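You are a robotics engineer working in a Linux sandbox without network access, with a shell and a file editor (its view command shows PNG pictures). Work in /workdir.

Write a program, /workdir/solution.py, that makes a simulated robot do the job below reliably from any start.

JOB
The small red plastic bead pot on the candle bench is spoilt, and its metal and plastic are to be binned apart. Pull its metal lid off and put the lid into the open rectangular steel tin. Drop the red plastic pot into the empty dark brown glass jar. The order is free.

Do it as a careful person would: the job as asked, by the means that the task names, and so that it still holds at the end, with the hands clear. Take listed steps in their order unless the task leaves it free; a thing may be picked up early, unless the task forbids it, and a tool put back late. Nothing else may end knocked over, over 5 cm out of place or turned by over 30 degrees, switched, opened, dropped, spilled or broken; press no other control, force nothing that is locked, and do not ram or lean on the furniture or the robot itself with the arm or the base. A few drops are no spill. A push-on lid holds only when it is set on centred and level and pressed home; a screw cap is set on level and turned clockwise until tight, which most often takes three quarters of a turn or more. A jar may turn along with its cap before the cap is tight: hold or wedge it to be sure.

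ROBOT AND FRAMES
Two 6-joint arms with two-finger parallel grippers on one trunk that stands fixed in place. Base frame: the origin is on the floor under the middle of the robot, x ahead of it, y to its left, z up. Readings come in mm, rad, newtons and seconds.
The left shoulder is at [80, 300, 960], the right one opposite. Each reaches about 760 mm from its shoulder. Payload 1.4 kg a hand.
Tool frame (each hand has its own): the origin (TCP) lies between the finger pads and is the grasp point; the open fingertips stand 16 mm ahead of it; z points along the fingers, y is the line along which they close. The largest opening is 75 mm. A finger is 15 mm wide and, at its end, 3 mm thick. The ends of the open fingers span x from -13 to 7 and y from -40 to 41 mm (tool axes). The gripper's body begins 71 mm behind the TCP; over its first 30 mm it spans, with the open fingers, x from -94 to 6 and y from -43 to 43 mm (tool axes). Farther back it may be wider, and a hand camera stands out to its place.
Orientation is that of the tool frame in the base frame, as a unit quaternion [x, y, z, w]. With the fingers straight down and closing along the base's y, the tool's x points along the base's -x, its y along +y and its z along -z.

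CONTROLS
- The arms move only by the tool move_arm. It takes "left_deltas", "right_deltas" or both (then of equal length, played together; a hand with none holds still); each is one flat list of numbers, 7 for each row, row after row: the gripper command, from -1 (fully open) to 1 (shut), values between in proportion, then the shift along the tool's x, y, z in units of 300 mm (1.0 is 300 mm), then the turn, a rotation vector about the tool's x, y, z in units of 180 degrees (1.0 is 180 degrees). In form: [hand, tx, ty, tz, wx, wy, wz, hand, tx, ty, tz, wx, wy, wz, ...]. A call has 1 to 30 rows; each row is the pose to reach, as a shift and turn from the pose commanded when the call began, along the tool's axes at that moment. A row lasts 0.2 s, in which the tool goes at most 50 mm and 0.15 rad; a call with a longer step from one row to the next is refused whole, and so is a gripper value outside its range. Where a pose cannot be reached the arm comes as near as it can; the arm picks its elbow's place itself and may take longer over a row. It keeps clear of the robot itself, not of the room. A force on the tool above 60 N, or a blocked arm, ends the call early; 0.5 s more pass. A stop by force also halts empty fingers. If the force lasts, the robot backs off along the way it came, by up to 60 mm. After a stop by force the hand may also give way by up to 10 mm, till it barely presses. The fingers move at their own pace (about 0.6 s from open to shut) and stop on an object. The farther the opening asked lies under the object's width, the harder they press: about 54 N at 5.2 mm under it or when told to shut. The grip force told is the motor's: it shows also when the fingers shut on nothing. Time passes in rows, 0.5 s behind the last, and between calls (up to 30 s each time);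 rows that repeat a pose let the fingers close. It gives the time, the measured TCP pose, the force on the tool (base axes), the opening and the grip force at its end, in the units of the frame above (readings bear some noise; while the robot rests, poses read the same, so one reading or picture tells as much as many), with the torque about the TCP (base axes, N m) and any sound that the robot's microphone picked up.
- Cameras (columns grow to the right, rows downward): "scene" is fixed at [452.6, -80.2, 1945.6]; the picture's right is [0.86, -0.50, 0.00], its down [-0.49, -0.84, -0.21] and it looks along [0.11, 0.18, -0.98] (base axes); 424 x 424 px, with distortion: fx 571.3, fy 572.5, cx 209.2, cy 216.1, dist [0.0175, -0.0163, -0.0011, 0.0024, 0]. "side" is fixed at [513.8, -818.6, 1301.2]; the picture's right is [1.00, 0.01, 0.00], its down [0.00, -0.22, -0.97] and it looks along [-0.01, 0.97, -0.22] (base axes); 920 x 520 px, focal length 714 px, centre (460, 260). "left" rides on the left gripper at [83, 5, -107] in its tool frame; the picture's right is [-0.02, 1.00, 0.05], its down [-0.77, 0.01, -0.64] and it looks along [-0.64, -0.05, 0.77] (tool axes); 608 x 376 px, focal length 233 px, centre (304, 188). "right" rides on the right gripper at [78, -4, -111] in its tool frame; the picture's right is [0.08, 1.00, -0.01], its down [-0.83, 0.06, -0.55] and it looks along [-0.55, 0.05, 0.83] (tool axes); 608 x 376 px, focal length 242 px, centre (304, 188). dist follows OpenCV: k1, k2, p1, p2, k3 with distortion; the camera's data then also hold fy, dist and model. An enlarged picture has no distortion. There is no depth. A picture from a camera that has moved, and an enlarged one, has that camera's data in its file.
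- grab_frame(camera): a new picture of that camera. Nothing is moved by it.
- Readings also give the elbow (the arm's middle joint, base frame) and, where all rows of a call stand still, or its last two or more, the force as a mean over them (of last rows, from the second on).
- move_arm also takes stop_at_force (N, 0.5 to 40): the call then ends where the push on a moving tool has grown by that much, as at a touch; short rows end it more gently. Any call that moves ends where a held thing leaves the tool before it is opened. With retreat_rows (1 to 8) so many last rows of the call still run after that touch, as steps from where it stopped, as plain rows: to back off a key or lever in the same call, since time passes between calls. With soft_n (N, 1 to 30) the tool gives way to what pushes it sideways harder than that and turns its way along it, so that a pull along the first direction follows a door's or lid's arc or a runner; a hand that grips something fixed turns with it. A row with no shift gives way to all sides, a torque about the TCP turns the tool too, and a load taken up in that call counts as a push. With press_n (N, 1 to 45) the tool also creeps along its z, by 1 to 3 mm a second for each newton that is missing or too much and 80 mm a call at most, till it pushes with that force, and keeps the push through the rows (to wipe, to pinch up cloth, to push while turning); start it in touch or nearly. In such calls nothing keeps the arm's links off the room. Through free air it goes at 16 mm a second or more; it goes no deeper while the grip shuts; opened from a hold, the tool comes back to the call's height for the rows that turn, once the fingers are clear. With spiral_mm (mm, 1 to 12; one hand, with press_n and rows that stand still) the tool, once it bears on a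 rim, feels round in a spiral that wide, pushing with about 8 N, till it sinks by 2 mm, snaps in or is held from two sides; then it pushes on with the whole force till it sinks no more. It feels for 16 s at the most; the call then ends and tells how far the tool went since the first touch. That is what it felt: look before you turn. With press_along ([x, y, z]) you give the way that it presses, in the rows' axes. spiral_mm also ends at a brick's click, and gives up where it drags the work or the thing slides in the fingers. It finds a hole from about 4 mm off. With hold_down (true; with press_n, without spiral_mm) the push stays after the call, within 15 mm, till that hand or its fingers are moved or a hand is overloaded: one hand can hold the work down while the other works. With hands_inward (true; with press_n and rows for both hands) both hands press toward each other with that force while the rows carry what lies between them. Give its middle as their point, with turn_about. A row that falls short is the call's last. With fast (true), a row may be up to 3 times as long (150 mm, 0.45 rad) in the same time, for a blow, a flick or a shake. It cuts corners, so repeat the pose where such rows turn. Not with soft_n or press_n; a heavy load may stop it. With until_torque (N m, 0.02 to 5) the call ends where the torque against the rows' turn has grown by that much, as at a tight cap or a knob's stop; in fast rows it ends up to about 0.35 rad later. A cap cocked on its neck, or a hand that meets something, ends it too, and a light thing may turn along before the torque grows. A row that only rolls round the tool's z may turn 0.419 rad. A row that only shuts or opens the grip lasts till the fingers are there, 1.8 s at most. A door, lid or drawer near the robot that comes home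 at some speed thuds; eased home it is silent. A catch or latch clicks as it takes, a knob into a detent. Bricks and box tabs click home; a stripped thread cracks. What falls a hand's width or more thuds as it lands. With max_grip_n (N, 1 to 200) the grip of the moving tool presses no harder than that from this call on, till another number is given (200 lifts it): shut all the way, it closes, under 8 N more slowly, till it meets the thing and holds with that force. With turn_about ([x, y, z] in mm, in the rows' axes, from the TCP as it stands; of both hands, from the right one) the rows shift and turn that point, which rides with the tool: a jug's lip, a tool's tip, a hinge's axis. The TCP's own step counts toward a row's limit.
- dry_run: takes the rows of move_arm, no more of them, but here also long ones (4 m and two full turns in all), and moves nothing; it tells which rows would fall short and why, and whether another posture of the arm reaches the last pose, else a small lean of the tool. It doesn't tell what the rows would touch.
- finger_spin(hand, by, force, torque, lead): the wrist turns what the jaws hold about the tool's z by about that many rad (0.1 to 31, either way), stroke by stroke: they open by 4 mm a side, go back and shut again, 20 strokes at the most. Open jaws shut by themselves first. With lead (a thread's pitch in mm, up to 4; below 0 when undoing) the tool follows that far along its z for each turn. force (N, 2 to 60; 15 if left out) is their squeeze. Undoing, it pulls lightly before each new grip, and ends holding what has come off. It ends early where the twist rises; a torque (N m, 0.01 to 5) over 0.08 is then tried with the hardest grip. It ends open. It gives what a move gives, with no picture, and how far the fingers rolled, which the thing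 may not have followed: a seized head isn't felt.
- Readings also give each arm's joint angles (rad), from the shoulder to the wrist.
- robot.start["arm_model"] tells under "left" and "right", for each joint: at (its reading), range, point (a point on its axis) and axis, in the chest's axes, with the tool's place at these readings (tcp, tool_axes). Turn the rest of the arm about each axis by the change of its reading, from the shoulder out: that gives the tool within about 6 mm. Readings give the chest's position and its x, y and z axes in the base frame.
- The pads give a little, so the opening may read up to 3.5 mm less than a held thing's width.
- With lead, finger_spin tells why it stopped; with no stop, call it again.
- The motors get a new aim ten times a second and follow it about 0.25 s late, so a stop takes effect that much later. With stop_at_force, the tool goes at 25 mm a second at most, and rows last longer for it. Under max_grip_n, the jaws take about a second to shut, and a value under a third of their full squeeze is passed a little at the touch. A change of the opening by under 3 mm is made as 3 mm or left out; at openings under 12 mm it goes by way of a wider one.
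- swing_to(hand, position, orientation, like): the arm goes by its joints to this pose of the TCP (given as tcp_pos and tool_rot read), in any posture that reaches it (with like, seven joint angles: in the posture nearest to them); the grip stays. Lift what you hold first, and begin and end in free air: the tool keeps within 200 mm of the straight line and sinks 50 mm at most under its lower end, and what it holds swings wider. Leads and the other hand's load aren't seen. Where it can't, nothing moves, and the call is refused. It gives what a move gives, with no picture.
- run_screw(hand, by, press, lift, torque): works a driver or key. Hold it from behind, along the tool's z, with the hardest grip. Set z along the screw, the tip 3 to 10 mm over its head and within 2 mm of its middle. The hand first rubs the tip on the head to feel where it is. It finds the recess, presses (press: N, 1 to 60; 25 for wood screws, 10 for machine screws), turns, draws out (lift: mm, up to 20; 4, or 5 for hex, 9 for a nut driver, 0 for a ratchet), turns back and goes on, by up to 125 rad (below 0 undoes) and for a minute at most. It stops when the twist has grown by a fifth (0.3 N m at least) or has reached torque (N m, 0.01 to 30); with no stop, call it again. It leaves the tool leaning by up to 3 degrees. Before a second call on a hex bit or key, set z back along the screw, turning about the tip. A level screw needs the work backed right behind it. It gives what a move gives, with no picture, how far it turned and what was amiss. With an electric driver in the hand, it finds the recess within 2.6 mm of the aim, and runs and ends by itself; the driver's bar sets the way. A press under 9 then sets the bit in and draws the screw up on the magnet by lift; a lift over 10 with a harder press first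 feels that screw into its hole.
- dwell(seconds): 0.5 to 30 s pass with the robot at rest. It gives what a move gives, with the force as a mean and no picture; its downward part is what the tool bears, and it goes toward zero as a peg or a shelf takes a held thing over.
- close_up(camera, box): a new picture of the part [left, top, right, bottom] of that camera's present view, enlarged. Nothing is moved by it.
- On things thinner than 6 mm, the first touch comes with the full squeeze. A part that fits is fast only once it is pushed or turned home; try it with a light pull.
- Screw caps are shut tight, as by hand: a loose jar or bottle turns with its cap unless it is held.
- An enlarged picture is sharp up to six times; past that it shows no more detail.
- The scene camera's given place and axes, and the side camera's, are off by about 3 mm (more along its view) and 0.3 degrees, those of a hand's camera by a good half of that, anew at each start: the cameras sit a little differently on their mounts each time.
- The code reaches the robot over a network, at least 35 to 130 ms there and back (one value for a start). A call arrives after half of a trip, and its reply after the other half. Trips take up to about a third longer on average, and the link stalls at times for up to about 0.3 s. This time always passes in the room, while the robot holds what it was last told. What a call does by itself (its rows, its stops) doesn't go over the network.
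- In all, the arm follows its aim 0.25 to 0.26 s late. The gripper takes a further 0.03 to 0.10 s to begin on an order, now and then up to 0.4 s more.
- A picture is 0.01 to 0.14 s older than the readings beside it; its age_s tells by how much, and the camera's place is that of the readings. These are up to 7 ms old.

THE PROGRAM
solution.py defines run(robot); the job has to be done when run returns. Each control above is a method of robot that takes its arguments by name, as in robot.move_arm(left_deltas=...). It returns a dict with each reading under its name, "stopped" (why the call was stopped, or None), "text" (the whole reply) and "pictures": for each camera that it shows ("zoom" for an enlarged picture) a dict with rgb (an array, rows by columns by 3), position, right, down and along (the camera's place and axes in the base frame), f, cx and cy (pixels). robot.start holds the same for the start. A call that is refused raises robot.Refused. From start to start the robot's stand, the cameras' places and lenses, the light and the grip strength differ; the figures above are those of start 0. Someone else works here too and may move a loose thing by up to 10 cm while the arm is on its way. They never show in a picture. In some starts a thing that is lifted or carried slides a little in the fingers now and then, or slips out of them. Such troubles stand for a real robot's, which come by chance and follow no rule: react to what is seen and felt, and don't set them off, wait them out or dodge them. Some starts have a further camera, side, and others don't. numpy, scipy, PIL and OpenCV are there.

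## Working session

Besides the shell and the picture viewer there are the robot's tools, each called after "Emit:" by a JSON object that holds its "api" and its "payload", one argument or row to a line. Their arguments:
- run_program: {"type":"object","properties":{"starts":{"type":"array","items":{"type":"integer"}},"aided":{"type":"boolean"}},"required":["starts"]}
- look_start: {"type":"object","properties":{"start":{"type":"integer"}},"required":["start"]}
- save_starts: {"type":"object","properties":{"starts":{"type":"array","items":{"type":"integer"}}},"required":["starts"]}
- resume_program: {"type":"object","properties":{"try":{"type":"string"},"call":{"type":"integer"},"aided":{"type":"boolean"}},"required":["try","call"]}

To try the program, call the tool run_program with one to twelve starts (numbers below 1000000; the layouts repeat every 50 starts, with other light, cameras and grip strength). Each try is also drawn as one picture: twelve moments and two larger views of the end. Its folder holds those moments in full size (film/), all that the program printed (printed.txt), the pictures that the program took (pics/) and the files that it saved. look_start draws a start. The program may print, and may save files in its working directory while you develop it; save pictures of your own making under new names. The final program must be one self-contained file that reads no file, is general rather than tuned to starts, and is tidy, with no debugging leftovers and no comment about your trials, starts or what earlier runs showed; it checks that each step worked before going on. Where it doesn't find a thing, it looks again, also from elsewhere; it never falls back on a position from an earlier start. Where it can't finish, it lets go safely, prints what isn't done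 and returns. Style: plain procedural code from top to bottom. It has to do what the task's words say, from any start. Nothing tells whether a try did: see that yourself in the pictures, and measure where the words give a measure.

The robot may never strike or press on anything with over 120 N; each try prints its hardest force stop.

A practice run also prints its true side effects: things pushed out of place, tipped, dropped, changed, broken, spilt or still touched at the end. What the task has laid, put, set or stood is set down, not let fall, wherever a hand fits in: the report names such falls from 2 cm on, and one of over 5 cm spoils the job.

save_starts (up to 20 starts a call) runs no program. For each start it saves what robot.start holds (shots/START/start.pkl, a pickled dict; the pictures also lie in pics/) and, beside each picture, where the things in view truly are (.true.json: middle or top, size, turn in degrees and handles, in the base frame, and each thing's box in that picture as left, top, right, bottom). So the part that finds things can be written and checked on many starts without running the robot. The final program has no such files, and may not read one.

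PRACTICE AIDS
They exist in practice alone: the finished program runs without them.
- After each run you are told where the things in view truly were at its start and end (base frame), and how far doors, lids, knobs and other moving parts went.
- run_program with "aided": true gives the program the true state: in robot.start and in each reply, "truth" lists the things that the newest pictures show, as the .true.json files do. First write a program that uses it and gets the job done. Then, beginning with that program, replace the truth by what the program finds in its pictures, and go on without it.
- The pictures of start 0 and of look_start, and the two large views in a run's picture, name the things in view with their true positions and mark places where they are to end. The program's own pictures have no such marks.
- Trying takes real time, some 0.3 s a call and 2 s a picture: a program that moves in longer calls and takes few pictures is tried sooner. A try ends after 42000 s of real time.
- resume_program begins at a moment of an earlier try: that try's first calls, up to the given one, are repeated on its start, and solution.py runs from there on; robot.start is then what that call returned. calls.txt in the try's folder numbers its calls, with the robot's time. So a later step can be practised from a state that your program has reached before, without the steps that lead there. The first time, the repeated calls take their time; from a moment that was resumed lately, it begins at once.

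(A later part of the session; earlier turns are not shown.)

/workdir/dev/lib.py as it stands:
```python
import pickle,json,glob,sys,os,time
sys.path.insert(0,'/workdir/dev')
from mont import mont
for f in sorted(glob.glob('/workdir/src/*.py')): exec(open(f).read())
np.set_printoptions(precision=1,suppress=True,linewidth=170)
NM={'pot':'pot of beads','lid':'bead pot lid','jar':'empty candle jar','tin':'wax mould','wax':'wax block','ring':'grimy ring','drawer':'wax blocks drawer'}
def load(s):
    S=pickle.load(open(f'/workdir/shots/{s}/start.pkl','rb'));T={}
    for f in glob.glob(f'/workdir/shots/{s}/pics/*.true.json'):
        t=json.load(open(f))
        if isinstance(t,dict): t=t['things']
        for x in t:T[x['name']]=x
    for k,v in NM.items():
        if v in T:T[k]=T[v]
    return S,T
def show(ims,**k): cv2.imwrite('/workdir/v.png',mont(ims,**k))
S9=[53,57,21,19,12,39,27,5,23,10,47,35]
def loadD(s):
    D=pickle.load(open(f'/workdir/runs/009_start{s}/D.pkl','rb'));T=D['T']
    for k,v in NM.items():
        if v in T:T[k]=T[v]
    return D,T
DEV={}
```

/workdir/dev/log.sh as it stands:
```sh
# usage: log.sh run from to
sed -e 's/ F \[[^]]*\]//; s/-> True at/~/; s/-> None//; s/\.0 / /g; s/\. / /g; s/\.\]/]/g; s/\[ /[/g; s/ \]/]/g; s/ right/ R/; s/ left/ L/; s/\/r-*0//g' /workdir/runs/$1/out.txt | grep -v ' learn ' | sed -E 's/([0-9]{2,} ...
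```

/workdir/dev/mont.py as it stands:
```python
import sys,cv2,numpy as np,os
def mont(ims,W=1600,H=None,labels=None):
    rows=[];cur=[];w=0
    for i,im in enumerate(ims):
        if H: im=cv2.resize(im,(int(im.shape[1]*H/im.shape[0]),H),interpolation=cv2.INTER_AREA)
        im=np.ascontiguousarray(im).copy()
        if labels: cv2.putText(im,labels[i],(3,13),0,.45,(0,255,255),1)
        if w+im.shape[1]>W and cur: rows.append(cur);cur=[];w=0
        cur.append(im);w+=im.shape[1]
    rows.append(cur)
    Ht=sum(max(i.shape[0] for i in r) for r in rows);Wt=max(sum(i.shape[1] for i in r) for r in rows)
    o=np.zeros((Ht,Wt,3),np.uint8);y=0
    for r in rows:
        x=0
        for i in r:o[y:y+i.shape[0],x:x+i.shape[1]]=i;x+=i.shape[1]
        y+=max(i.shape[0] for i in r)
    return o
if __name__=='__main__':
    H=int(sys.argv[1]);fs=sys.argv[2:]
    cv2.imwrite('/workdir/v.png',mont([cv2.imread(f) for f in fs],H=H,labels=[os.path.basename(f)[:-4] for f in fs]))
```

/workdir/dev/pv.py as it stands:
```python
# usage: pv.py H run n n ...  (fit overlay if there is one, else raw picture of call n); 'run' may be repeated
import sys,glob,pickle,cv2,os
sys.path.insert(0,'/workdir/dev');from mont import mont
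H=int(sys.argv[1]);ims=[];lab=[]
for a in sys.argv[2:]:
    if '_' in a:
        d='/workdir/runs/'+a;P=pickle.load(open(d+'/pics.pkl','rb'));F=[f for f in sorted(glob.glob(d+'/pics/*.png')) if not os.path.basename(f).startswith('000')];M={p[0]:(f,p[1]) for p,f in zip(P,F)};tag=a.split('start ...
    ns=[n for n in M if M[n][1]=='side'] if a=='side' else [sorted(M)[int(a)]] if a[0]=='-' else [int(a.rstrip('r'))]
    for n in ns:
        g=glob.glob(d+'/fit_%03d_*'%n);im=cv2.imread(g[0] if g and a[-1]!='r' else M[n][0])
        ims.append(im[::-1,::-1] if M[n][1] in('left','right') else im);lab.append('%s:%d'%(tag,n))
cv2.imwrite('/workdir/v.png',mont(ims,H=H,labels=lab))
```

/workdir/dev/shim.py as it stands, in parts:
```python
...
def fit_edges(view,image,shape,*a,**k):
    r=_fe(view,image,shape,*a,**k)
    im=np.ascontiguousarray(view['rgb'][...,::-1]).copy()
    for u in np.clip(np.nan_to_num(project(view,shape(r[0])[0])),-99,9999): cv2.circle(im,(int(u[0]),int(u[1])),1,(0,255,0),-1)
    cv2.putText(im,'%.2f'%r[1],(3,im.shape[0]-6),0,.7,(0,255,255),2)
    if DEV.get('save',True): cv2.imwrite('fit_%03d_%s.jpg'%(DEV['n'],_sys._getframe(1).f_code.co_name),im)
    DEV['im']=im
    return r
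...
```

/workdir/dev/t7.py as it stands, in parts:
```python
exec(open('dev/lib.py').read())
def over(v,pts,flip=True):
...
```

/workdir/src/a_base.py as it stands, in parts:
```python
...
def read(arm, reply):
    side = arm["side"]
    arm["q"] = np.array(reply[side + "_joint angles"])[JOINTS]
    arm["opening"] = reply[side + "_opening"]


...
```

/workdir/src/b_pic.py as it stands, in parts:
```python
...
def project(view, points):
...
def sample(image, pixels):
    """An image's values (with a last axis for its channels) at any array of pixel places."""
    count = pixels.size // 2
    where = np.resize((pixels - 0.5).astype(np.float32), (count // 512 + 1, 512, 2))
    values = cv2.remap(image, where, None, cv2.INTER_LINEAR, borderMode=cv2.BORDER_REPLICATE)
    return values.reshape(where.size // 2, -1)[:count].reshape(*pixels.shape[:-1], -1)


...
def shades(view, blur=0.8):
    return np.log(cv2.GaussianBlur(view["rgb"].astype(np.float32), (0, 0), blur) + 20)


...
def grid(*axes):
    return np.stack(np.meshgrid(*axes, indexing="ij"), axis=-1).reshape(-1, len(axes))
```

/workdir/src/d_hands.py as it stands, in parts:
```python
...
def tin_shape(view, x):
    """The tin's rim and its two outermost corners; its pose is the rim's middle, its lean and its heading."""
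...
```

Emit:
{"api": "run_program", "payload": {
  "starts": [3,6,7,9,16,21,27,35],
  "aided": true
}}

```text
start 3: the program ran to its end; ended at 96 s after 106 calls; force stops 0; side effects: none; picture: runs/014_start3/film.png
truly, at the start (base frame, mm): pot of beads middle [540.0, -160.0, 918.0], turned -7.0 degrees; empty candle jar middle [715.0, 6.0, 936.0], turned -16.0 degrees; bead pot lid middle [540.0, -160.0, 943.0], turned -7.0 degrees; wax block middle [574.0, 175.0, 920.0], turned -103.0 degrees; grimy ring middle [555.0, -456.0, 900.0], turned 44.0 degrees; wax mould middle [703.0, -282.0, 923.0], turned -1.0 degrees; wicks drawer middle [648.0, 417.0, 682.0], slid to 0.0 (shut 0.0, open 400.0); wax blocks drawer middle [655.0, -120.0, 682.0], slid to 0.0 (shut 0.0, open 400.0); wax melter tap middle [722.0, 385.0, 1081.0], turned to 0.0 degrees (shut 0.0, open 90.0); wax melter temperature dial middle [773.0, 354.0, 988.0], turned to 0.0 degrees (shut 0.0, open 180.0)
truly, at the end (base frame, mm): pot of beads middle [703.0, 12.0, 924.0], turned 98.0 degrees; empty candle jar middle [717.0, 9.0, 936.0], turned -16.0 degrees; grimy ring middle [555.0, -456.0, 900.0], turned 44.0 degrees; wax block middle [574.0, 175.0, 920.0], turned -103.0 degrees; bead pot lid middle [700.0, -282.0, 907.0], turned -67.0 degrees; wax mould middle [704.0, -282.0, 923.0], turned -1.0 degrees; wax melter tap middle [722.0, 385.0, 1081.0], turned to 0.0 degrees (shut 0.0, open 90.0); wax melter temperature dial middle [773.0, 354.0, 988.0], turned to 0.0 degrees (shut 0.0, open 180.0); wicks drawer middle [648.0, 417.0, 682.0], slid to 0.0 (shut 0.0, open 400.0); ultrasonic cleaner start key middle [791.0, -526.0, 930.0], slid to -0.0 (shut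 0.0, open 2.0); wax melter middle [812.0, 414.0, 1033.0], turned -89.0 degrees
truly, parts that move: wicks drawer slides from 0 (shut) to 400 (open) mm: 0 at the start, 0 to 0 on the way, 0 at the end; wax blocks drawer slides from 0 (shut) to 400 (open) mm: 0 at the start, 0 to 0 on the way, 0 at the end; wax melter tap turns from 0 (shut) to 90 (open) degrees: 0 at the start, 0 to 0 on the way, 0 at the end; wax melter temperature dial turns from 0 (shut) to 180 (open) degrees: 0 at the start, 0 to 0 on the way, 0 at the end; ultrasonic cleaner start key slides from 0 (shut) to 2 (open) mm: -0 at the start, -0 to -0 on the way, -0 at the end

start 6: the program ran to its end; ended at 96 s after 114 calls; force stops 0; side effects: none; picture: runs/014_start6/film.png
truly, at the start (base frame, mm): pot of beads middle [543.0, -86.0, 924.0], turned -13.0 degrees; empty candle jar middle [727.0, 72.0, 942.0], turned -1.0 degrees; wax block middle [621.0, 180.0, 927.0], turned -85.0 degrees; grimy ring middle [655.0, -329.0, 906.0], turned -60.0 degrees; bead pot lid middle [543.0, -86.0, 949.0], turned -13.0 degrees; wax mould middle [667.0, -197.0, 929.0], turned -9.0 degrees; wicks drawer middle [664.0, 487.0, 688.0], slid to 0.0 (shut 0.0, open 400.0); wax blocks drawer middle [656.0, -49.0, 688.0], slid to 0.0 (shut 0.0, open 400.0); ultrasonic cleaner start key middle [781.0, -459.0, 936.0], slid to -0.0 (shut 0.0, open 2.0); wax melter temperature dial middle [787.0, 421.0, 994.0], turned to 0.0 degrees (shut 0.0, open 180.0); wax melter tap middle [737.0, 453.0, 1087.0], turned to 0.0 degrees (shut 0.0, open 90.0); scent oils drawer middle [648.0, -586.0, 688.0], slid to 0.0 (shut 0.0, open 400.0)
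truly, at the end (base frame, mm): pot of beads middle [721.0, 75.0, 932.0], turned -109.0 degrees; empty candle jar middle [730.0, 72.0, 942.0], turned -2.0 degrees; wax block middle [621.0, 180.0, 927.0], turned -85.0 degrees; grimy ring middle [655.0, -329.0, 906.0], turned -60.0 degrees; bead pot lid middle [659.0, -200.0, 913.0], turned -79.0 degrees; wax mould middle [665.0, -198.0, 929.0], turned -9.0 degrees; wax melter tap middle [737.0, 453.0, 1087.0], turned to 0.0 degrees (shut 0.0, open 90.0); wax melter temperature dial middle [787.0, 421.0, 994.0], turned to 0.0 degrees (shut 0.0, open 180.0); ultrasonic cleaner start key middle [781.0, -459.0, 936.0], slid to -0.0 (shut 0.0, open 2.0); wicks drawer middle [664.0, 487.0, 688.0], slid to 0.0 (shut 0.0, open 400.0)
truly, parts that move: wicks drawer slides from 0 (shut) to 400 (open) mm: 0 at the start, 0 to 0 on the way, 0 at the end; wax blocks drawer slides from 0 (shut) to 400 (open) mm: 0 at the start, 0 to 0 on the way, 0 at the end; ultrasonic cleaner start key slides from 0 (shut) to 2 (open) mm: -0 at the start, -0 to -0 on the way, -0 at the end; wax melter temperature dial turns from 0 (shut) to 180 (open) degrees: 0 at the start, 0 to 0 on the way, 0 at the end; wax melter tap turns from 0 (shut) to 90 (open) degrees: 0 at the start, 0 to 0 on the way, 0 at the end; scent oils drawer slides from 0 (shut) to 400 (open) mm: 0 at the start, 0 to 0 on the way, 0 at the end
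drop_pot!

start 7: the program ran to its end; ended at 85 s after 96 calls; force stops 0; side effects: none; picture: runs/014_start7/film.png
truly, at the start (base frame, mm): pot of beads middle [511.0, -96.0, 912.0], turned 4.0 degrees; empty candle jar middle [670.0, 76.0, 930.0], turned 6.0 degrees; wax block middle [612.0, 222.0, 913.0], turned -81.0 degrees; bead pot lid middle [511.0, -96.0, 937.0], turned 4.0 degrees; grimy ring middle [641.0, -353.0, 894.0], turned -30.0 degrees; wax mould middle [675.0, -224.0, 917.0], turned 21.0 degrees; wicks drawer middle [609.0, 475.0, 676.0], slid to 0.0 (shut 0.0, open 400.0); wax melter temperature dial middle [736.0, 415.0, 982.0], turned to 0.0 degrees (shut 0.0, open 180.0); wax melter tap middle [685.0, 445.0, 1075.0], turned to 0.0 degrees (shut 0.0, open 90.0); wax blocks drawer middle [630.0, -61.0, 676.0], slid to 0.0 (shut 0.0, open 400.0); ultrasonic cleaner start key middle [777.0, -464.0, 924.0], slid to -0.0 (shut 0.0, open 2.0); scent oils drawer middle [651.0, -598.0, 676.0], slid to 0.0 (shut 0.0, open 400.0)
truly, at the end (base frame, mm): pot of beads middle [650.0, 88.0, 918.0], turned 22.0 degrees; empty candle jar middle [662.0, 77.0, 930.0], turned 7.0 degrees; grimy ring middle [641.0, -353.0, 894.0], turned -30.0 degrees; wax block middle [612.0, 222.0, 913.0], turned -81.0 degrees; bead pot lid middle [661.0, -225.0, 901.0], turned -36.0 degrees; wax mould middle [673.0, -222.0, 917.0], turned 20.0 degrees; wax melter tap middle [685.0, 445.0, 1075.0], turned to 0.0 degrees (shut 0.0, open 90.0); wax melter temperature dial middle [736.0, 415.0, 982.0], turned to 0.0 degrees (shut 0.0, open 180.0); ultrasonic cleaner start key middle [777.0, -464.0, 924.0], slid to -0.0 (shut 0.0, open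 2.0); wicks drawer middle [609.0, 475.0, 676.0], slid to 0.0 (shut 0.0, open 400.0)
truly, parts that move: wicks drawer slides from 0 (shut) to 400 (open) mm: 0 at the start, 0 to 0 on the way, 0 at the end; wax melter temperature dial turns from 0 (shut) to 180 (open) degrees: 0 at the start, 0 to 0 on the way, 0 at the end; wax melter tap turns from 0 (shut) to 90 (open) degrees: 0 at the start, 0 to 0 on the way, 0 at the end; wax blocks drawer slides from 0 (shut) to 400 (open) mm: 0 at the start, 0 to 0 on the way, 0 at the end; ultrasonic cleaner start key slides from 0 (shut) to 2 (open) mm: -0 at the start, -0 to -0 on the way, -0 at the end; scent oils drawer slides from 0 (shut) to 400 (open) mm: 0 at the start, 0 to 0 on the way, 0 at the end

start 9: the program ran to its end; ended at 85 s after 99 calls; force stops 0; side effects: bead jar/cap is still touched; picture: runs/014_start9/film.png
truly, at the start (base frame, mm): pot of beads middle [555.0, -118.0, 911.0], turned 11.0 degrees; empty candle jar middle [752.0, 19.0, 929.0], turned -17.0 degrees; wax block middle [588.0, 180.0, 912.0], turned -93.0 degrees; bead pot lid middle [555.0, -118.0, 936.0], turned 11.0 degrees; grimy ring middle [593.0, -464.0, 893.0], turned -52.0 degrees; wax mould middle [674.0, -280.0, 916.0], turned 15.0 degrees; wax blocks drawer middle [677.0, -101.0, 675.0], slid to 0.0 (shut 0.0, open 400.0); wicks drawer middle [717.0, 434.0, 675.0], slid to 0.0 (shut 0.0, open 400.0); wax melter tap middle [788.0, 395.0, 1074.0], turned to 0.0 degrees (shut 0.0, open 90.0)
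truly, at the end (base frame, mm): pot of beads middle [759.0, 13.0, 917.0], turned -38.0 degrees; empty candle jar middle [747.0, 23.0, 929.0], turned -16.0 degrees; bead pot lid middle [436.0, -326.0, 1000.0], turned -43.0 degrees; wax block middle [588.0, 180.0, 912.0], turned -93.0 degrees; grimy ring middle [593.0, -464.0, 893.0], turned -52.0 degrees; wax mould middle [674.0, -280.0, 916.0], turned 15.0 degrees; wax melter tap middle [788.0, 395.0, 1074.0], turned to 0.0 degrees (shut 0.0, open 90.0); wax melter temperature dial middle [836.0, 360.0, 981.0], turned to 0.0 degrees (shut 0.0, open 180.0); ultrasonic cleaner start key middle [776.0, -518.0, 923.0], slid to -0.0 (shut 0.0, open 2.0); wicks drawer middle [717.0, 434.0, 675.0], slid to 0.0 (shut 0.0, open 400.0); wax melter middle [880.0, 416.0, 1026.0], turned -94.0 degrees
truly, parts that move: wax blocks drawer slides from 0 (shut) to 400 (open) mm: 0 at the start, 0 to 0 on the way, 0 at the end; wicks drawer slides from 0 (shut) to 400 (open) mm: 0 at the start, 0 to 0 on the way, 0 at the end; wax melter tap turns from 0 (shut) to 90 (open) degrees: 0 at the start, 0 to 0 on the way, 0 at the end; ultrasonic cleaner start key slides from 0 (shut) to 2 (open) mm: -0 at the start, -0 to -0 on the way, -0 at the end; wax melter temperature dial turns from 0 (shut) to 180 (open) degrees: 0 at the start, 0 to 0 on the way, 0 at the end; wax melter lid turns from 0 (shut) to 100 (open) degrees: -0 at the start, -0 to -0 on the way, -0 at the end
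put_lid! put_lid! put_lid!

start 16: the program ran to its end; ended at 133 s after 153 calls; force stops 0; side effects: none; picture: runs/014_start16/film.png
truly, at the start (base frame, mm): pot of beads middle [556.0, -139.0, 929.0], turned -8.0 degrees; empty candle jar middle [722.0, 35.0, 948.0], turned -7.0 degrees; grimy ring middle [616.0, -366.0, 912.0], turned -2.0 degrees; bead pot lid middle [556.0, -139.0, 954.0], turned -8.0 degrees; wax block middle [630.0, 95.0, 931.0], turned -107.0 degrees; wax mould middle [726.0, -289.0, 934.0], turned -17.0 degrees; wicks drawer middle [658.0, 437.0, 694.0], slid to 0.0 (shut 0.0, open 400.0); wax blocks drawer middle [682.0, -99.0, 694.0], slid to 0.0 (shut 0.0, open 400.0); wax melter tap middle [734.0, 407.0, 1093.0], turned to 0.0 degrees (shut 0.0, open 90.0)
truly, at the end (base frame, mm): pot of beads middle [717.0, 45.0, 937.0], turned 112.0 degrees; empty candle jar middle [722.0, 34.0, 948.0], turned -7.0 degrees; grimy ring middle [616.0, -366.0, 912.0], turned -2.0 degrees; wax mould middle [727.0, -289.0, 934.0], turned -17.0 degrees; bead pot lid middle [730.0, -289.0, 918.0], turned -79.0 degrees; wax melter tap middle [734.0, 407.0, 1093.0], turned to 0.0 degrees (shut 0.0, open 90.0); wax block middle [630.0, 95.0, 931.0], turned -107.0 degrees; ultrasonic cleaner start key middle [831.0, -501.0, 941.0], slid to -0.0 (shut 0.0, open 2.0); wax melter middle [822.0, 439.0, 1044.0], turned -87.0 degrees
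truly, parts that move: wicks drawer slides from 0 (shut) to 400 (open) mm: 0 at the start, 0 to 0 on the way, 0 at the end; wax blocks drawer slides from 0 (shut) to 400 (open) mm: 0 at the start, 0 to 0 on the way, 0 at the end; wax melter tap turns from 0 (shut) to 90 (open) degrees: 0 at the start, 0 to 0 on the way, 0 at the end; ultrasonic cleaner start key slides from 0 (shut) to 2 (open) mm: -0 at the start, -0 to -0 on the way, -0 at the end; wax melter temperature dial turns from 0 (shut) to 180 (open) degrees: 0 at the start, 0 to 0 on the way, 0 at the end; scent oils drawer slides from 0 (shut) to 400 (open) mm: 0 at the start, 0 to 0 on the way, 0 at the end
drop_pot! put_lid!

start 21: the program ran to its end; ended at 101 s after 116 calls; force stops 0; side effects: none; picture: runs/014_start21/film.png
truly, at the start (base frame, mm): pot of beads middle [512.0, -177.0, 922.0], turned 12.0 degrees; empty candle jar middle [702.0, -20.0, 940.0], turned -20.0 degrees; bead pot lid middle [512.0, -177.0, 947.0], turned 12.0 degrees; wax mould middle [631.0, -306.0, 927.0], turned 1.0 degrees; wax block middle [634.0, 64.0, 925.0], turned -58.0 degrees; wicks drawer middle [674.0, 377.0, 686.0], slid to 0.0 (shut 0.0, open 400.0); wax melter tap middle [745.0, 339.0, 1085.0], turned to 0.0 degrees (shut 0.0, open 90.0); wax melter temperature dial middle [792.0, 303.0, 992.0], turned to 0.0 degrees (shut 0.0, open 180.0); wax blocks drawer middle [633.0, -158.0, 686.0], slid to 0.0 (shut 0.0, open 400.0)
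truly, at the end (base frame, mm): pot of beads middle [697.0, -28.0, 928.0], turned 41.0 degrees; empty candle jar middle [700.0, -19.0, 940.0], turned -20.0 degrees; wax mould middle [631.0, -306.0, 927.0], turned 0.0 degrees; bead pot lid middle [636.0, -304.0, 911.0], turned -41.0 degrees; wax melter tap middle [745.0, 339.0, 1085.0], turned to 0.0 degrees (shut 0.0, open 90.0); grimy ring middle [621.0, -479.0, 904.0], turned 46.0 degrees; wax block middle [634.0, 64.0, 925.0], turned -58.0 degrees; wax melter temperature dial middle [792.0, 303.0, 992.0], turned to 0.0 degrees (shut 0.0, open 180.0); wicks drawer middle [674.0, 377.0, 686.0], slid to 0.0 (shut 0.0, open 400.0); ultrasonic cleaner start key middle [733.0, -575.0, 934.0], slid to -0.0 (shut 0.0, open 2.0); wax melter middle [837.0, 360.0, 1037.0], turned -94.0 degrees; wax blocks drawer middle [633.0, -158.0, 686.0], slid to 0.0 (shut 0.0, open 400.0)
truly, parts that move: wicks drawer slides from 0 (shut) to 400 (open) mm: 0 at the start, 0 to 0 on the way, 0 at the end; wax melter tap turns from 0 (shut) to 90 (open) degrees: 0 at the start, 0 to 0 on the way, 0 at the end; wax melter temperature dial turns from 0 (shut) to 180 (open) degrees: 0 at the start, 0 to 0 on the way, 0 at the end; wax blocks drawer slides from 0 (shut) to 400 (open) mm: 0 at the start, 0 to 0 on the way, 0 at the end; ultrasonic cleaner start key slides from 0 (shut) to 2 (open) mm: -0 at the start, -0 to -0 on the way, -0 at the end; wax melter lid turns from 0 (shut) to 100 (open) degrees: -0 at the start, -0 to -0 on the way, -0 at the end
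put_lid!

start 27: the program ran to its end; ended at 108 s after 123 calls; force stops 0; side effects: bead jar/cap is still touched; picture: runs/014_start27/film.png
truly, at the start (base frame, mm): pot of beads middle [524.0, -215.0, 914.0], turned 0.0 degrees; empty candle jar middle [721.0, -61.0, 933.0], turned -7.0 degrees; bead pot lid middle [524.0, -215.0, 939.0], turned 0.0 degrees; grimy ring middle [543.0, -485.0, 897.0], turned -32.0 degrees; wax mould middle [649.0, -369.0, 919.0], turned 9.0 degrees; wax block middle [591.0, 69.0, 917.0], turned -68.0 degrees; wax blocks drawer middle [655.0, -193.0, 679.0], slid to 0.0 (shut 0.0, open 400.0); wicks drawer middle [720.0, 340.0, 679.0], slid to 0.0 (shut 0.0, open 400.0); wax melter tap middle [790.0, 298.0, 1078.0], turned to 0.0 degrees (shut 0.0, open 90.0)
truly, at the end (base frame, mm): pot of beads middle [736.0, -74.0, 920.0], turned -25.0 degrees; empty candle jar middle [723.0, -63.0, 933.0], turned -7.0 degrees; bead pot lid middle [420.0, -317.0, 1007.0], turned -51.0 degrees; grimy ring middle [543.0, -485.0, 897.0], turned -32.0 degrees; wax mould middle [649.0, -369.0, 919.0], turned 9.0 degrees; wax melter tap middle [790.0, 298.0, 1078.0], turned to 0.0 degrees (shut 0.0, open 90.0); wax block middle [591.0, 69.0, 917.0], turned -68.0 degrees; wax melter temperature dial middle [835.0, 260.0, 984.0], turned to 0.0 degrees (shut 0.0, open 180.0); wicks drawer middle [720.0, 340.0, 679.0], slid to 0.0 (shut 0.0, open 400.0); wax blocks drawer middle [655.0, -193.0, 679.0], slid to 0.0 (shut 0.0, open 400.0); wax melter middle [882.0, 315.0, 1029.0], turned -97.0 degrees; ultrasonic cleaner start key middle [735.0, -614.0, 926.0], slid to -0.0 (shut 0.0, open 2.0)
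truly, parts that move: wax blocks drawer slides from 0 (shut) to 400 (open) mm: 0 at the start, 0 to 0 on the way, 0 at the end; wicks drawer slides from 0 (shut) to 400 (open) mm: 0 at the start, 0 to 0 on the way, 0 at the end; wax melter tap turns from 0 (shut) to 90 (open) degrees: 0 at the start, 0 to 0 on the way, 0 at the end; ultrasonic cleaner start key slides from 0 (shut) to 2 (open) mm: -0 at the start, -0 to -0 on the way, -0 at the end; wax melter temperature dial turns from 0 (shut) to 180 (open) degrees: 0 at the start, 0 to 0 on the way, 0 at the end; wax melter lid turns from 0 (shut) to 100 (open) degrees: -0 at the start, -0 to -0 on the way, -0 at the end
drop_pot! put_lid! put_lid! put_lid!

start 35: the program ran to its end; ended at 99 s after 114 calls; force stops 0; side effects: none; picture: runs/014_start35/film.png
truly, at the start (base frame, mm): pot of beads middle [561.0, -74.0, 916.0], turned -14.0 degrees; empty candle jar middle [740.0, 115.0, 935.0], turned -3.0 degrees; grimy ring middle [649.0, -290.0, 899.0], turned -26.0 degrees; wax block middle [630.0, 182.0, 917.0], turned -35.0 degrees; bead pot lid middle [561.0, -74.0, 941.0], turned -14.0 degrees; wax mould middle [722.0, -209.0, 921.0], turned -8.0 degrees; wicks drawer middle [649.0, 504.0, 681.0], slid to 0.0 (shut 0.0, open 400.0); wax melter tap middle [725.0, 476.0, 1080.0], turned to 0.0 degrees (shut 0.0, open 90.0); wax melter temperature dial middle [777.0, 448.0, 986.0], turned to 0.0 degrees (shut 0.0, open 180.0); wax blocks drawer middle [685.0, -31.0, 681.0], slid to 0.0 (shut 0.0, open 400.0)
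truly, at the end (base frame, mm): pot of beads middle [726.0, 118.0, 924.0], turned 86.0 degrees; empty candle jar middle [739.0, 115.0, 935.0], turned -4.0 degrees; grimy ring middle [649.0, -290.0, 899.0], turned -26.0 degrees; wax block middle [630.0, 182.0, 917.0], turned -35.0 degrees; bead pot lid middle [707.0, -208.0, 905.0], turned -80.0 degrees; wax mould middle [721.0, -211.0, 921.0], turned -7.0 degrees; wax melter tap middle [725.0, 476.0, 1080.0], turned to 0.0 degrees (shut 0.0, open 90.0); wax melter temperature dial middle [777.0, 448.0, 986.0], turned to 0.0 degrees (shut 0.0, open 180.0); ultrasonic cleaner start key middle [843.0, -430.0, 928.0], slid to -0.0 (shut 0.0, open 2.0); wicks drawer middle [649.0, 504.0, 681.0], slid to 0.0 (shut 0.0, open 400.0)
truly, parts that move: wicks drawer slides from 0 (shut) to 400 (open) mm: 0 at the start, 0 to 0 on the way, 0 at the end; wax melter tap turns from 0 (shut) to 90 (open) degrees: 0 at the start, 0 to 0 on the way, 0 at the end; wax melter temperature dial turns from 0 (shut) to 180 (open) degrees: 0 at the start, 0 to 0 on the way, 0 at the end; wax blocks drawer slides from 0 (shut) to 400 (open) mm: 0 at the start, 0 to 0 on the way, 0 at the end; ultrasonic cleaner start key slides from 0 (shut) to 2 (open) mm: -0 at the start, -0 to -0 on the way, -0 at the end; wax melter lid turns from 0 (shut) to 100 (open) degrees: -0 at the start, -0 to -0 on the way, -0 at the end
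```

```bash
cd /workdir && for s in 9 16 21 27 6; do echo == $s; sh dev/log.sh 014_start$s | grep -E "see_tin|put_lid|drop_pot|see_jar|32.00 3" | cut -c1-150 | sed -E 's/np.float32//; s/\[-?[0-9.]+ -?[0-9.]+ -?[0-9.]+\] (->| \()/\1/'; done
```

```text
== 9
19 t13 see_tin R [675 -263 940] 260 -> [675 -278 939 -0.1 1 15] (0.71, 0.00, 0.89, 0.96)
61 t54 see_jar L [747 22 967] 30 -> [748 23 967 0.4 -0.5] (1.00, 0.97)
63 t54 see_jar R [747 22 967] 54 -> [765 34 947 7.8 8.3] (0.82, 0.58)
64 t54 see_ring  [747 22 967] 32.00 3  0.50 -> [747 22 967] ((0.96), (0.78))
68 t57 see_jar R [765 34 947] 12 -> [766 35 947 9 9.6] (0.78, 0.59)
72 t61 drop_pot L R {} -> True 
78 t65 see_tin R [675 -278 939] 40  (0.88, 0.00, 0.57, 0.60)
78 t65 put_lid R {} -> False 
81 t68 see_tin R [675 -263 940] 260  (0.52, 0.00, 0.39, 0.65)
84 t70 see_tin R [675 -263 940] 260 -> [676 -277 940 -0 1.2 16] (0.63, 0.00, 0.86, 0.84)
87 t74 see_tin R [676 -277 940] 40  (0.72, 0.01, 0.53, 0.53)
87 t74 put_lid R {} -> False 
90 t76 see_tin R [675 -263 940] 260  (0.51, 0.04, 0.47, 0.62)
93 t79 see_tin R [675 -263 940] 260 -> [677 -277 939 0 0.8 16] (0.62, 0.00, 0.85, 0.86)
96 t82 see_tin R [677 -277 939] 40  (0.79, 0.00, 0.56, 0.64)
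96 t82 put_lid R {} -> False 
== 16
21 t14 see_tin R [697 -243 960] 260 -> [729 -283 958 -0.4 -2.8 -10] (0.84, 0.00, 0.65, 0.72)
77 t66 see_jar L [718 36 987] 30 -> [722 40 983 1.6 -0.5] (1.00, 0.94)
79 t66 see_jar R [718 36 987] 54 -> [728 60 966 6.8 9.7] (0.85, 0.56)
80 t66 see_ring  [718 36 987] 32.00 3  0.50 -> [718 36 987] ((0.7), (0.67))
98 t81 see_jar R [728 60 966] 12  (0.82, 0.55)
98 t81 drop_pot L R {} -> False 
104 t89 see_jar L [718 36 987] 30 -> [719 36 987 1.5 -0.2] (1.00, 0.95)
106 t89 see_jar R [718 36 987] 54 -> [731 68 964 3.6 12] (0.85, 0.59)
107 t89 see_ring  [718 36 987] 32.00 3  0.50 -> [718 36 987] ((0.68), (0.67))
116 t96 see_jar R [731 68 964] 12 -> [732 70 965 4.4 9] (0.82, 0.59)
120 t100 drop_pot L R {} -> True 
126 t106 see_tin R [729 -283 958] 40 -> [731 -285 953 0.6 2 -16] (0.82, 0.00, 0.86, 0.82)
129 t108 see_tin R [731 -285 953] 15  (0.40, 0.07, 0.55, 0.62)
129 t108 put_lid R {} -> False 
133 t113 see_tin R [697 -243 960] 260 -> [733 -286 951 -1.3 -1.8 -12] (0.87, 0.00, 0.53, 0.69)
136 t116 see_tin R [733 -286 951] 40 -> [730 -286 953 0.9 2.7 -17] (0.83, 0.00, 0.84, 0.78)
139 t119 see_tin R [730 -286 953] 15 -> [722 -280 950 4.9 -0.1 -12] (0.36, 0.06, 0.64, 0.74)
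149 t128 put_lid R {} -> True 
== 21
20 t14 see_tin R [632 -262 942] 260  (0.70, 0.05, 0.46, 0.71)
23 t17 see_tin R [632 -262 942] 260 -> [638 -313 940 1.9 1.3 2.7] (0.84, 0.00, 0.72, 0.93)
67 t60 see_jar L [697 -22 969] 30 -> [702 -25 966 2.2 -0.7] (0.97, 0.91)
69 t60 see_jar R [697 -22 969] 54 -> [708 -6.4 946 7.9 10] (0.90, 0.59)
70 t60 see_ring  [697 -22 969] 32.00 3  0.50 -> [697 -22 969] ((0.88), (0.75))
76 t64 see_jar R [708 -6.4 946] 12 -> [707 -6.2 947 -3.8 -0.6] (0.87, 0.61)
80 t67 drop_pot L R {} -> True 
86 t72 see_tin R [638 -313 940] 40 -> [631 -310 935 1.5 2.2 1.4] (0.69, 0.00, 0.68, 0.70)
89 t74 see_tin R [631 -310 935] 15  (0.62, 0.04, 0.59, 0.61)
89 t74 put_lid R {} -> False 
93 t78 see_tin R [632 -262 942] 260  (0.68, 0.04, 0.53, 0.61)
96 t81 see_tin R [632 -262 942] 260 -> [633 -311 941 0.8 2.5 1.5] (0.82, 0.00, 0.76, 0.91)
99 t85 see_tin R [633 -311 941] 40 -> [631 -313 935 0.4 2.4 1] (0.81, 0.00, 0.78, 0.89)
102 t87 see_tin R [631 -313 935] 15 -> [630 -310 938 -0.6 2.5 1.3] (0.64, 0.01, 0.65, 0.68)
112 t96 put_lid R {} -> True 
== 27
20 t15 see_tin R [662 -269 937] 260 -> [656 -370 934 1.6 1.1 10] (0.70, 0.01, 0.60, 0.75)
72 t63 see_jar L [723 -61 964] 30 -> [722 -63 961 0.9 -1.4] (1.00, 0.95)
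74 t63 see_jar R [723 -61 964] 54 -> [729 -40 960 -1.8 5.1] (0.92, 0.66)
75 t63 see_ring  [723 -61 964] 32.00 3  0.50 -> [723 -62 964] ((0.91), (0.64))
83 t70 see_jar R [729 -40 960] 12 -> [721 -49 963 4.5 8.8] (0.93, 0.72)
83 t70 drop_pot L R {} -> False 
89 t77 see_jar L [722 -61 964] 30 -> [723 -60 965 -0.3 -0.8] (1.00, 0.95)
91 t77 see_jar R [722 -61 964] 54 -> [722 -49 966 6.6 10] (0.94, 0.66)
92 t77 see_ring  [722 -61 964] 32.00 3  0.50 -> [723 -62 964] ((0.84), (0.64))
98 t83 see_jar R [722 -49 966] 12 -> [721 -50 963 4.2 8.2] (0.92, 0.66)
102 t87 drop_pot L R {} -> True 
108 t92 see_tin R [656 -370 934] 40  (0.78, 0.00, 0.65, 0.59)
108 t92 put_lid R {} -> False 
111 t95 see_tin R [662 -269 937] 260 -> [649 -371 932 0.6 -1.5 11] (0.71, 0.01, 0.79, 0.81)
114 t99 see_tin R [649 -371 932] 40  (0.73, 0.00, 0.69, 0.56)
114 t99 put_lid R {} -> False 
117 t102 see_tin R [662 -269 937] 260 -> [649 -371 933 0.5 -1.6 10] (0.69, 0.04, 0.81, 0.81)
120 t105 see_tin R [649 -371 933] 40  (0.73, 0.00, 0.65, 0.60)
120 t105 put_lid R {} -> False 
== 6
20 t14 see_tin R [669 -253 940] 260 -> [674 -203 936 1.4 1.3 -9.6] (0.62, 0.00, 0.53, 1.00)
61 t54 see_jar L [734 72 967] 30 -> [733 75 961 1.8 -1.5] (1.00, 0.94)
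63 t54 see_jar R [734 72 967] 54 -> [757 98 940 8.3 9] (0.88, 0.66)
64 t54 see_ring  [734 72 967] 32.00 3  0.50 -> [733 71 967] ((0.88), (0.61))
70 t58 see_jar R [757 98 940] 12 -> [746 82 942 7.3 7.1] (0.85, 0.59)
70 t58 drop_pot L R {} -> False 
76 t65 see_jar L [734 72 967] 30 -> [733 71 967 1.1 -1.2] (1.00, 0.94)
78 t65 see_jar R [734 72 967] 54 -> [749 86 943 0.3 -0.9] (0.87, 0.62)
79 t65 see_ring  [734 72 967] 32.00 3  0.50 -> [733 71 967] ((0.88), (0.46))
87 t70 see_jar R [749 86 943] 12 -> [750 84 940 8.2 1.3] (0.85, 0.61)
91 t74 drop_pot L R {} -> True 
97 t80 see_tin R [674 -203 936] 40 -> [677 -200 933 0.3 2.5 -9.8] (0.94, 0.00, 0.80, 0.91)
100 t82 see_tin R [677 -200 933] 15 -> [675 -202 935 0.8 2.5 -10] (0.89, 0.00, 0.69, 0.86)
110 t91 put_lid R {} -> True 
```

```bash
cd /workdir && python dev/pv.py 300 014_start9 78 87 81 014_start27 108 014_start16 129 139 014_start21 89 93 014_start6 70
```

```text
(no output)
```

View /workdir/v.png

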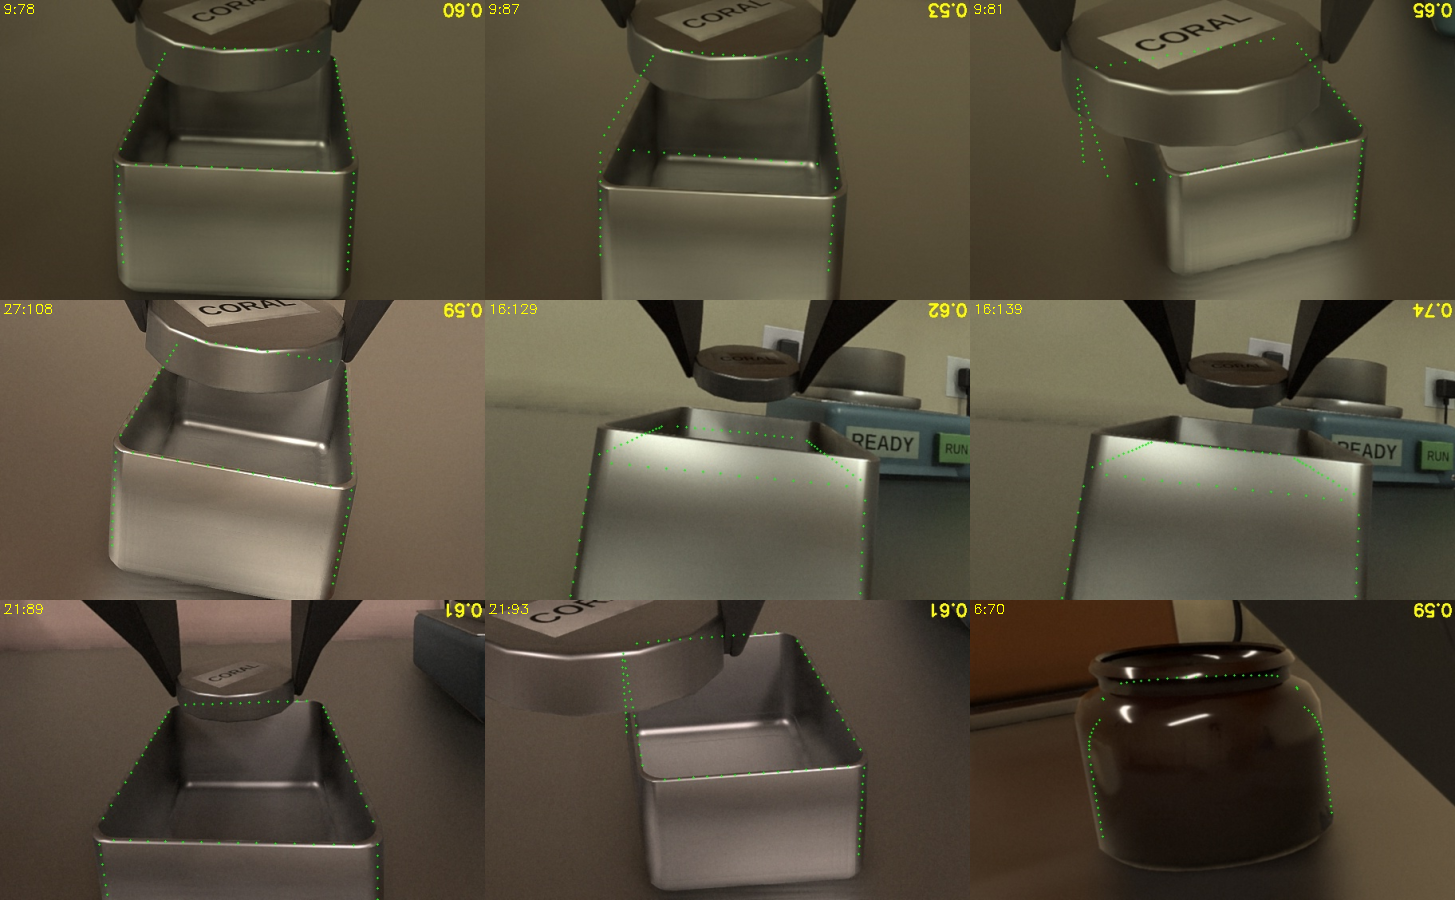

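```bash
cd /workdir && cat > dev/t9.py <<'E'
exec(open('dev/lib.py').read())
import matplotlib;matplotlib.use('Agg');import matplotlib.pyplot as plt
runs=sorted(glob.glob('runs/014_*'))[:4]
fig,ax=plt.subplots(len(runs),4,figsize=(17,9))
for i,r in enumerate(runs):
    L=pickle.load(open(r+'/log.pkl','rb'))
    for k,(side,j) in enumerate((('right',1),('right',2),('left',1),('left',2))):
        l=[d for d in L if d['side']==side]
        tr=np.array([(d['aim']-d['q'])[j] for d in l])*1e3;pr=np.array([(d['aim']-d['path'][-1])[j] for d in l])*1e3;mv=np.array([(d['q']-d['q0'])[j] for d in l])*1e3
        a=ax[i,k];a.plot(pr,'k_');a.scatter(range(len(l)),tr,c=['r' if m>1 else 'b' if m<-1 else 'g' for m in mv],s=np.clip(abs(mv),6,90));a.set_title(r[5:]+side+str(j),fontsize=8);a.grid()
plt.tight_layout();plt.savefig('v.png',dpi=90)
E
python dev/t9.py
```

```text
Traceback (most recent call last):
  File "/workdir/dev/t9.py", line 2, in <module>
    import matplotlib;matplotlib.use('Agg');import matplotlib.pyplot as plt
    ^^^^^^^^^^^^^^^^^
ModuleNotFoundError: No module named 'matplotlib'
```

View /workdir/v.png

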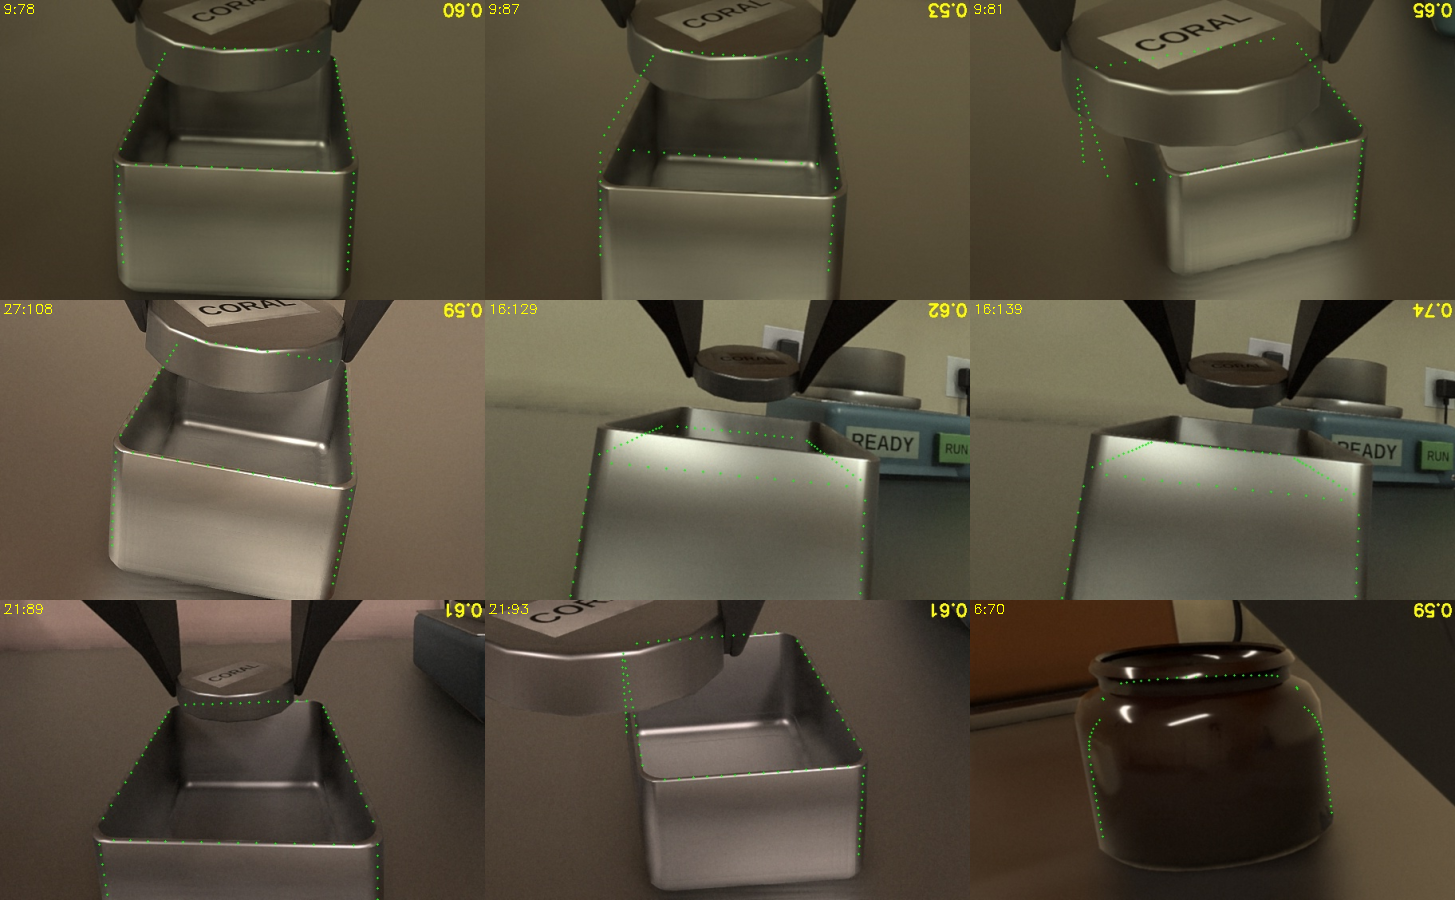

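```bash
cd /workdir && cat > dev/t9.py <<'E'
exec(open('dev/lib.py').read())
r=sys.argv[1];side=sys.argv[2]
L=pickle.load(open('runs/'+r+'/log.pkl','rb'))
print('n rows | shoulder: asked moved planned-trail trail | elbow')
for d in L:
    if d['side']!=side or not int(sys.argv[3])<=d['n']<=int(sys.argv[4]): continue
    print(d['n'],d['by'][0],len(d['path']),*['| %d %d %d %d'%tuple(np.round(1e3*np.array([(d['path'][-1]-d['q0'])[j],(d['q']-d['q0'])[j],(d['aim']-d['path'][-1])[j],(d['aim']-d['q'])[j]]))) for j in(1,2,3)])
E
python dev/t9.py 014_start16 left 0 100; for s in 3 6 7 21 35; do sh dev/log.sh 014_start$s | tac | awk '/see_tin/{exit} {print}' | tac | grep -E "h[-0-9]+/t[0-9]+ 5 |grip R 51|lid-tin" | sed -E 's/.* 5 ~//; s/open.*pot.*lid/lid/; s/open 4.*//; s/pot-jar[^l]*//' | head -6 | tr '\n' ' '; echo; done
```

```text
n rows | shoulder: asked moved planned-trail trail | elbow
7 m 6 | -76 -73 -11 -14 | -312 -313 -7 -6 | 387 386 4 5
54 m 20 | -104 -100 10 7 | 538 534 -6 -2 | -1604 -1597 -4 -11
57 m 5 | 97 89 8 16 | 34 43 13 4 | -370 -368 -9 -11
60 m 7 | 249 252 12 9 | 88 91 6 4 | -517 -516 -10 -11
61 m 6 | 120 122 11 9 | -193 -188 -5 -11 | 65 48 1 18
62 m 5 | 78 72 10 16 | -138 -135 -11 -13 | 70 75 13 8
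71 m 4 | -58 -48 -13 -24 | -10 -14 -12 -7 | 68 82 11 -3
72 m 8 | -46 -50 12 16 | -668 -640 -8 -36 | 1121 1110 5 15
75 m 10 | -332 -325 -12 -19 | 475 450 -15 11 | -132 -105 15 -11
81 m 8 | 551 559 13 5 | -813 -808 -12 -17 | 153 149 -3 1
82 s 2 | 0 1 5 4 | -19 -23 -17 -13 | 11 12 0 -1
84 m 2 | 40 37 7 10 | -66 -75 -14 -5 | 19 12 -14 -7
85 s 2 | 0 11 10 -1 | 14 16 10 8 | 2 12 -2 -12
86 s 2 | 0 27 -1 -28 | -18 -82 -3 61 | -7 23 -13 -43
87 s 2 | 0 -5 -28 -23 | -2 29 50 19 | 22 2 -31 -11
88 s 2 | 0 0 -23 -23 | -15 2 31 14 | 5 7 -14 -16
89 s 2 | 0 0 -23 -23 | -17 -9 31 23 | -2 -4 -24 -23
90 s 2 | 0 -7 -23 -16 | -10 30 33 -7 | 5 -3 -16 -8
92 m 2 | -19 0 -13 -32 | 23 5 5 23 | -42 -32 -16 -26
93 s 2 | 0 -3 -32 -29 | -15 -40 15 40 | -1 2 -26 -28
94 s 2 | 0 -2 -29 -27 | 20 19 36 37 | 11 9 -22 -20
95 s 2 | 0 0 -27 -27 | 10 11 36 35 | -8 -14 -31 -25
99 m 17 | -283 -281 -9 -10 | 450 478 29 2 | -65 -86 -19 2
 [1.9 0.4 2] h-2/t49   [0.4 -0.2 -1.3] h-2/t47   [0.3 0.6 0.3] h-2/t47   [0.2 1.2 1.1] h-2/t45     lid-tin [-5  1  6] 100 t88 grip R 51  at [686 -288 940] h-2/t45 lid [15 -0.1 28] 
 [0.3 0.2 -4.9] h-10/t43   [0.6 2.2 1.5] h-10/t41   [0.8 -1.7 1.8] h-10/t41   [-0.4 1.2 3.3] h-10/t41     lid-tin [-7 -1  8] 107 t89 grip R 51  at [656 -197 927] h-10/t42 lid [15 -3.5 22] 
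 [-2.3 -1.1 -3.8] h20/t40   [-0.2 -2.1 2.5] h20/t39   [-0.7 -1.1 2.9] h20/t38   [1.1 0.4 -0.8] h20/t37     lid-tin [-13  -3   8] 91 t79 grip R 51  at [665 -243 933] h20/t37 lid [13 11 27] 
 [-0.5 0.6 -1.5] h1/t35   [0.9 0.5 -2.3] h1/t35   [-0 0.4 1] h1/t35   [-1.2 0.2 -0.3] h1/t35     lid-tin [5  2 -2] 109 t94 grip R 51  at [625 -309 927] h1/t35 lid [9.4 0 24] 
 [-2.4 -1.8 -8.3] h-6/t52/r-1   [-1.9 -0.3 0.1] h-6/t51   [1.8 -1.2 -3.1] h-7/t51   [-0.9 0.6 1.5] h-6/t49     lid-tin [-14   1  11] 107 t92 grip R 51  at [703 -213 938] h-6/t49 lid [20 8 24] 
```

```bash
cd /workdir && cat > dev/t10.py <<'E'
# bias of the tin fit against truth, using lid-in-hand independent measure: pose relative to the learnt frame
exec(open('dev/lib.py').read())
def pics(r):
    P=pickle.load(open(r+'/pics.pkl','rb'));V=pickle.load(open(r+'/views.pkl','rb'))
    F=[f for f in sorted(glob.glob(r+'/pics/*.png')) if not os.path.basename(f).startswith('000')]
    return [(p[0],p[1],p[3],dict(V.get(p[0],p[4]),rgb=cv2.imread(f)[...,::-1]),p[5]) for p,f in zip(P,F)]
if __name__=='__main__':
  ims=[]
  for r,n,x in(('014_start6',97,[677,-200,933,.3,2.5,-9.8]),('014_start16',126,[731,-285,953,.6,2,-16.5]),('014_start21',99,[631,-313,935,.4,2.4,1])):
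    v=[p for p in pics('runs/'+r) if p[0]==n][0][3]
    x,sh=fit_edges(v,shades(v),lambda x:tin_shape(v,x),x,[30,30,30,10,10,15],[2,1.5,1,.7])
    im=cv2.resize(np.ascontiguousarray(v['rgb'][...,::-1]),None,fx=2,fy=2,interpolation=cv2.INTER_CUBIC)
    for u in project(v,tin_shape(v,x)[0])*2: cv2.circle(im,(int(u[0]),int(u[1])),1,(0,255,0),-1)
    ims.append(im[::-1,::-1][60:640,260:940])
  show(ims,H=500,W=1900)
E
python dev/t10.py && echo ok
```

```text
ok
```

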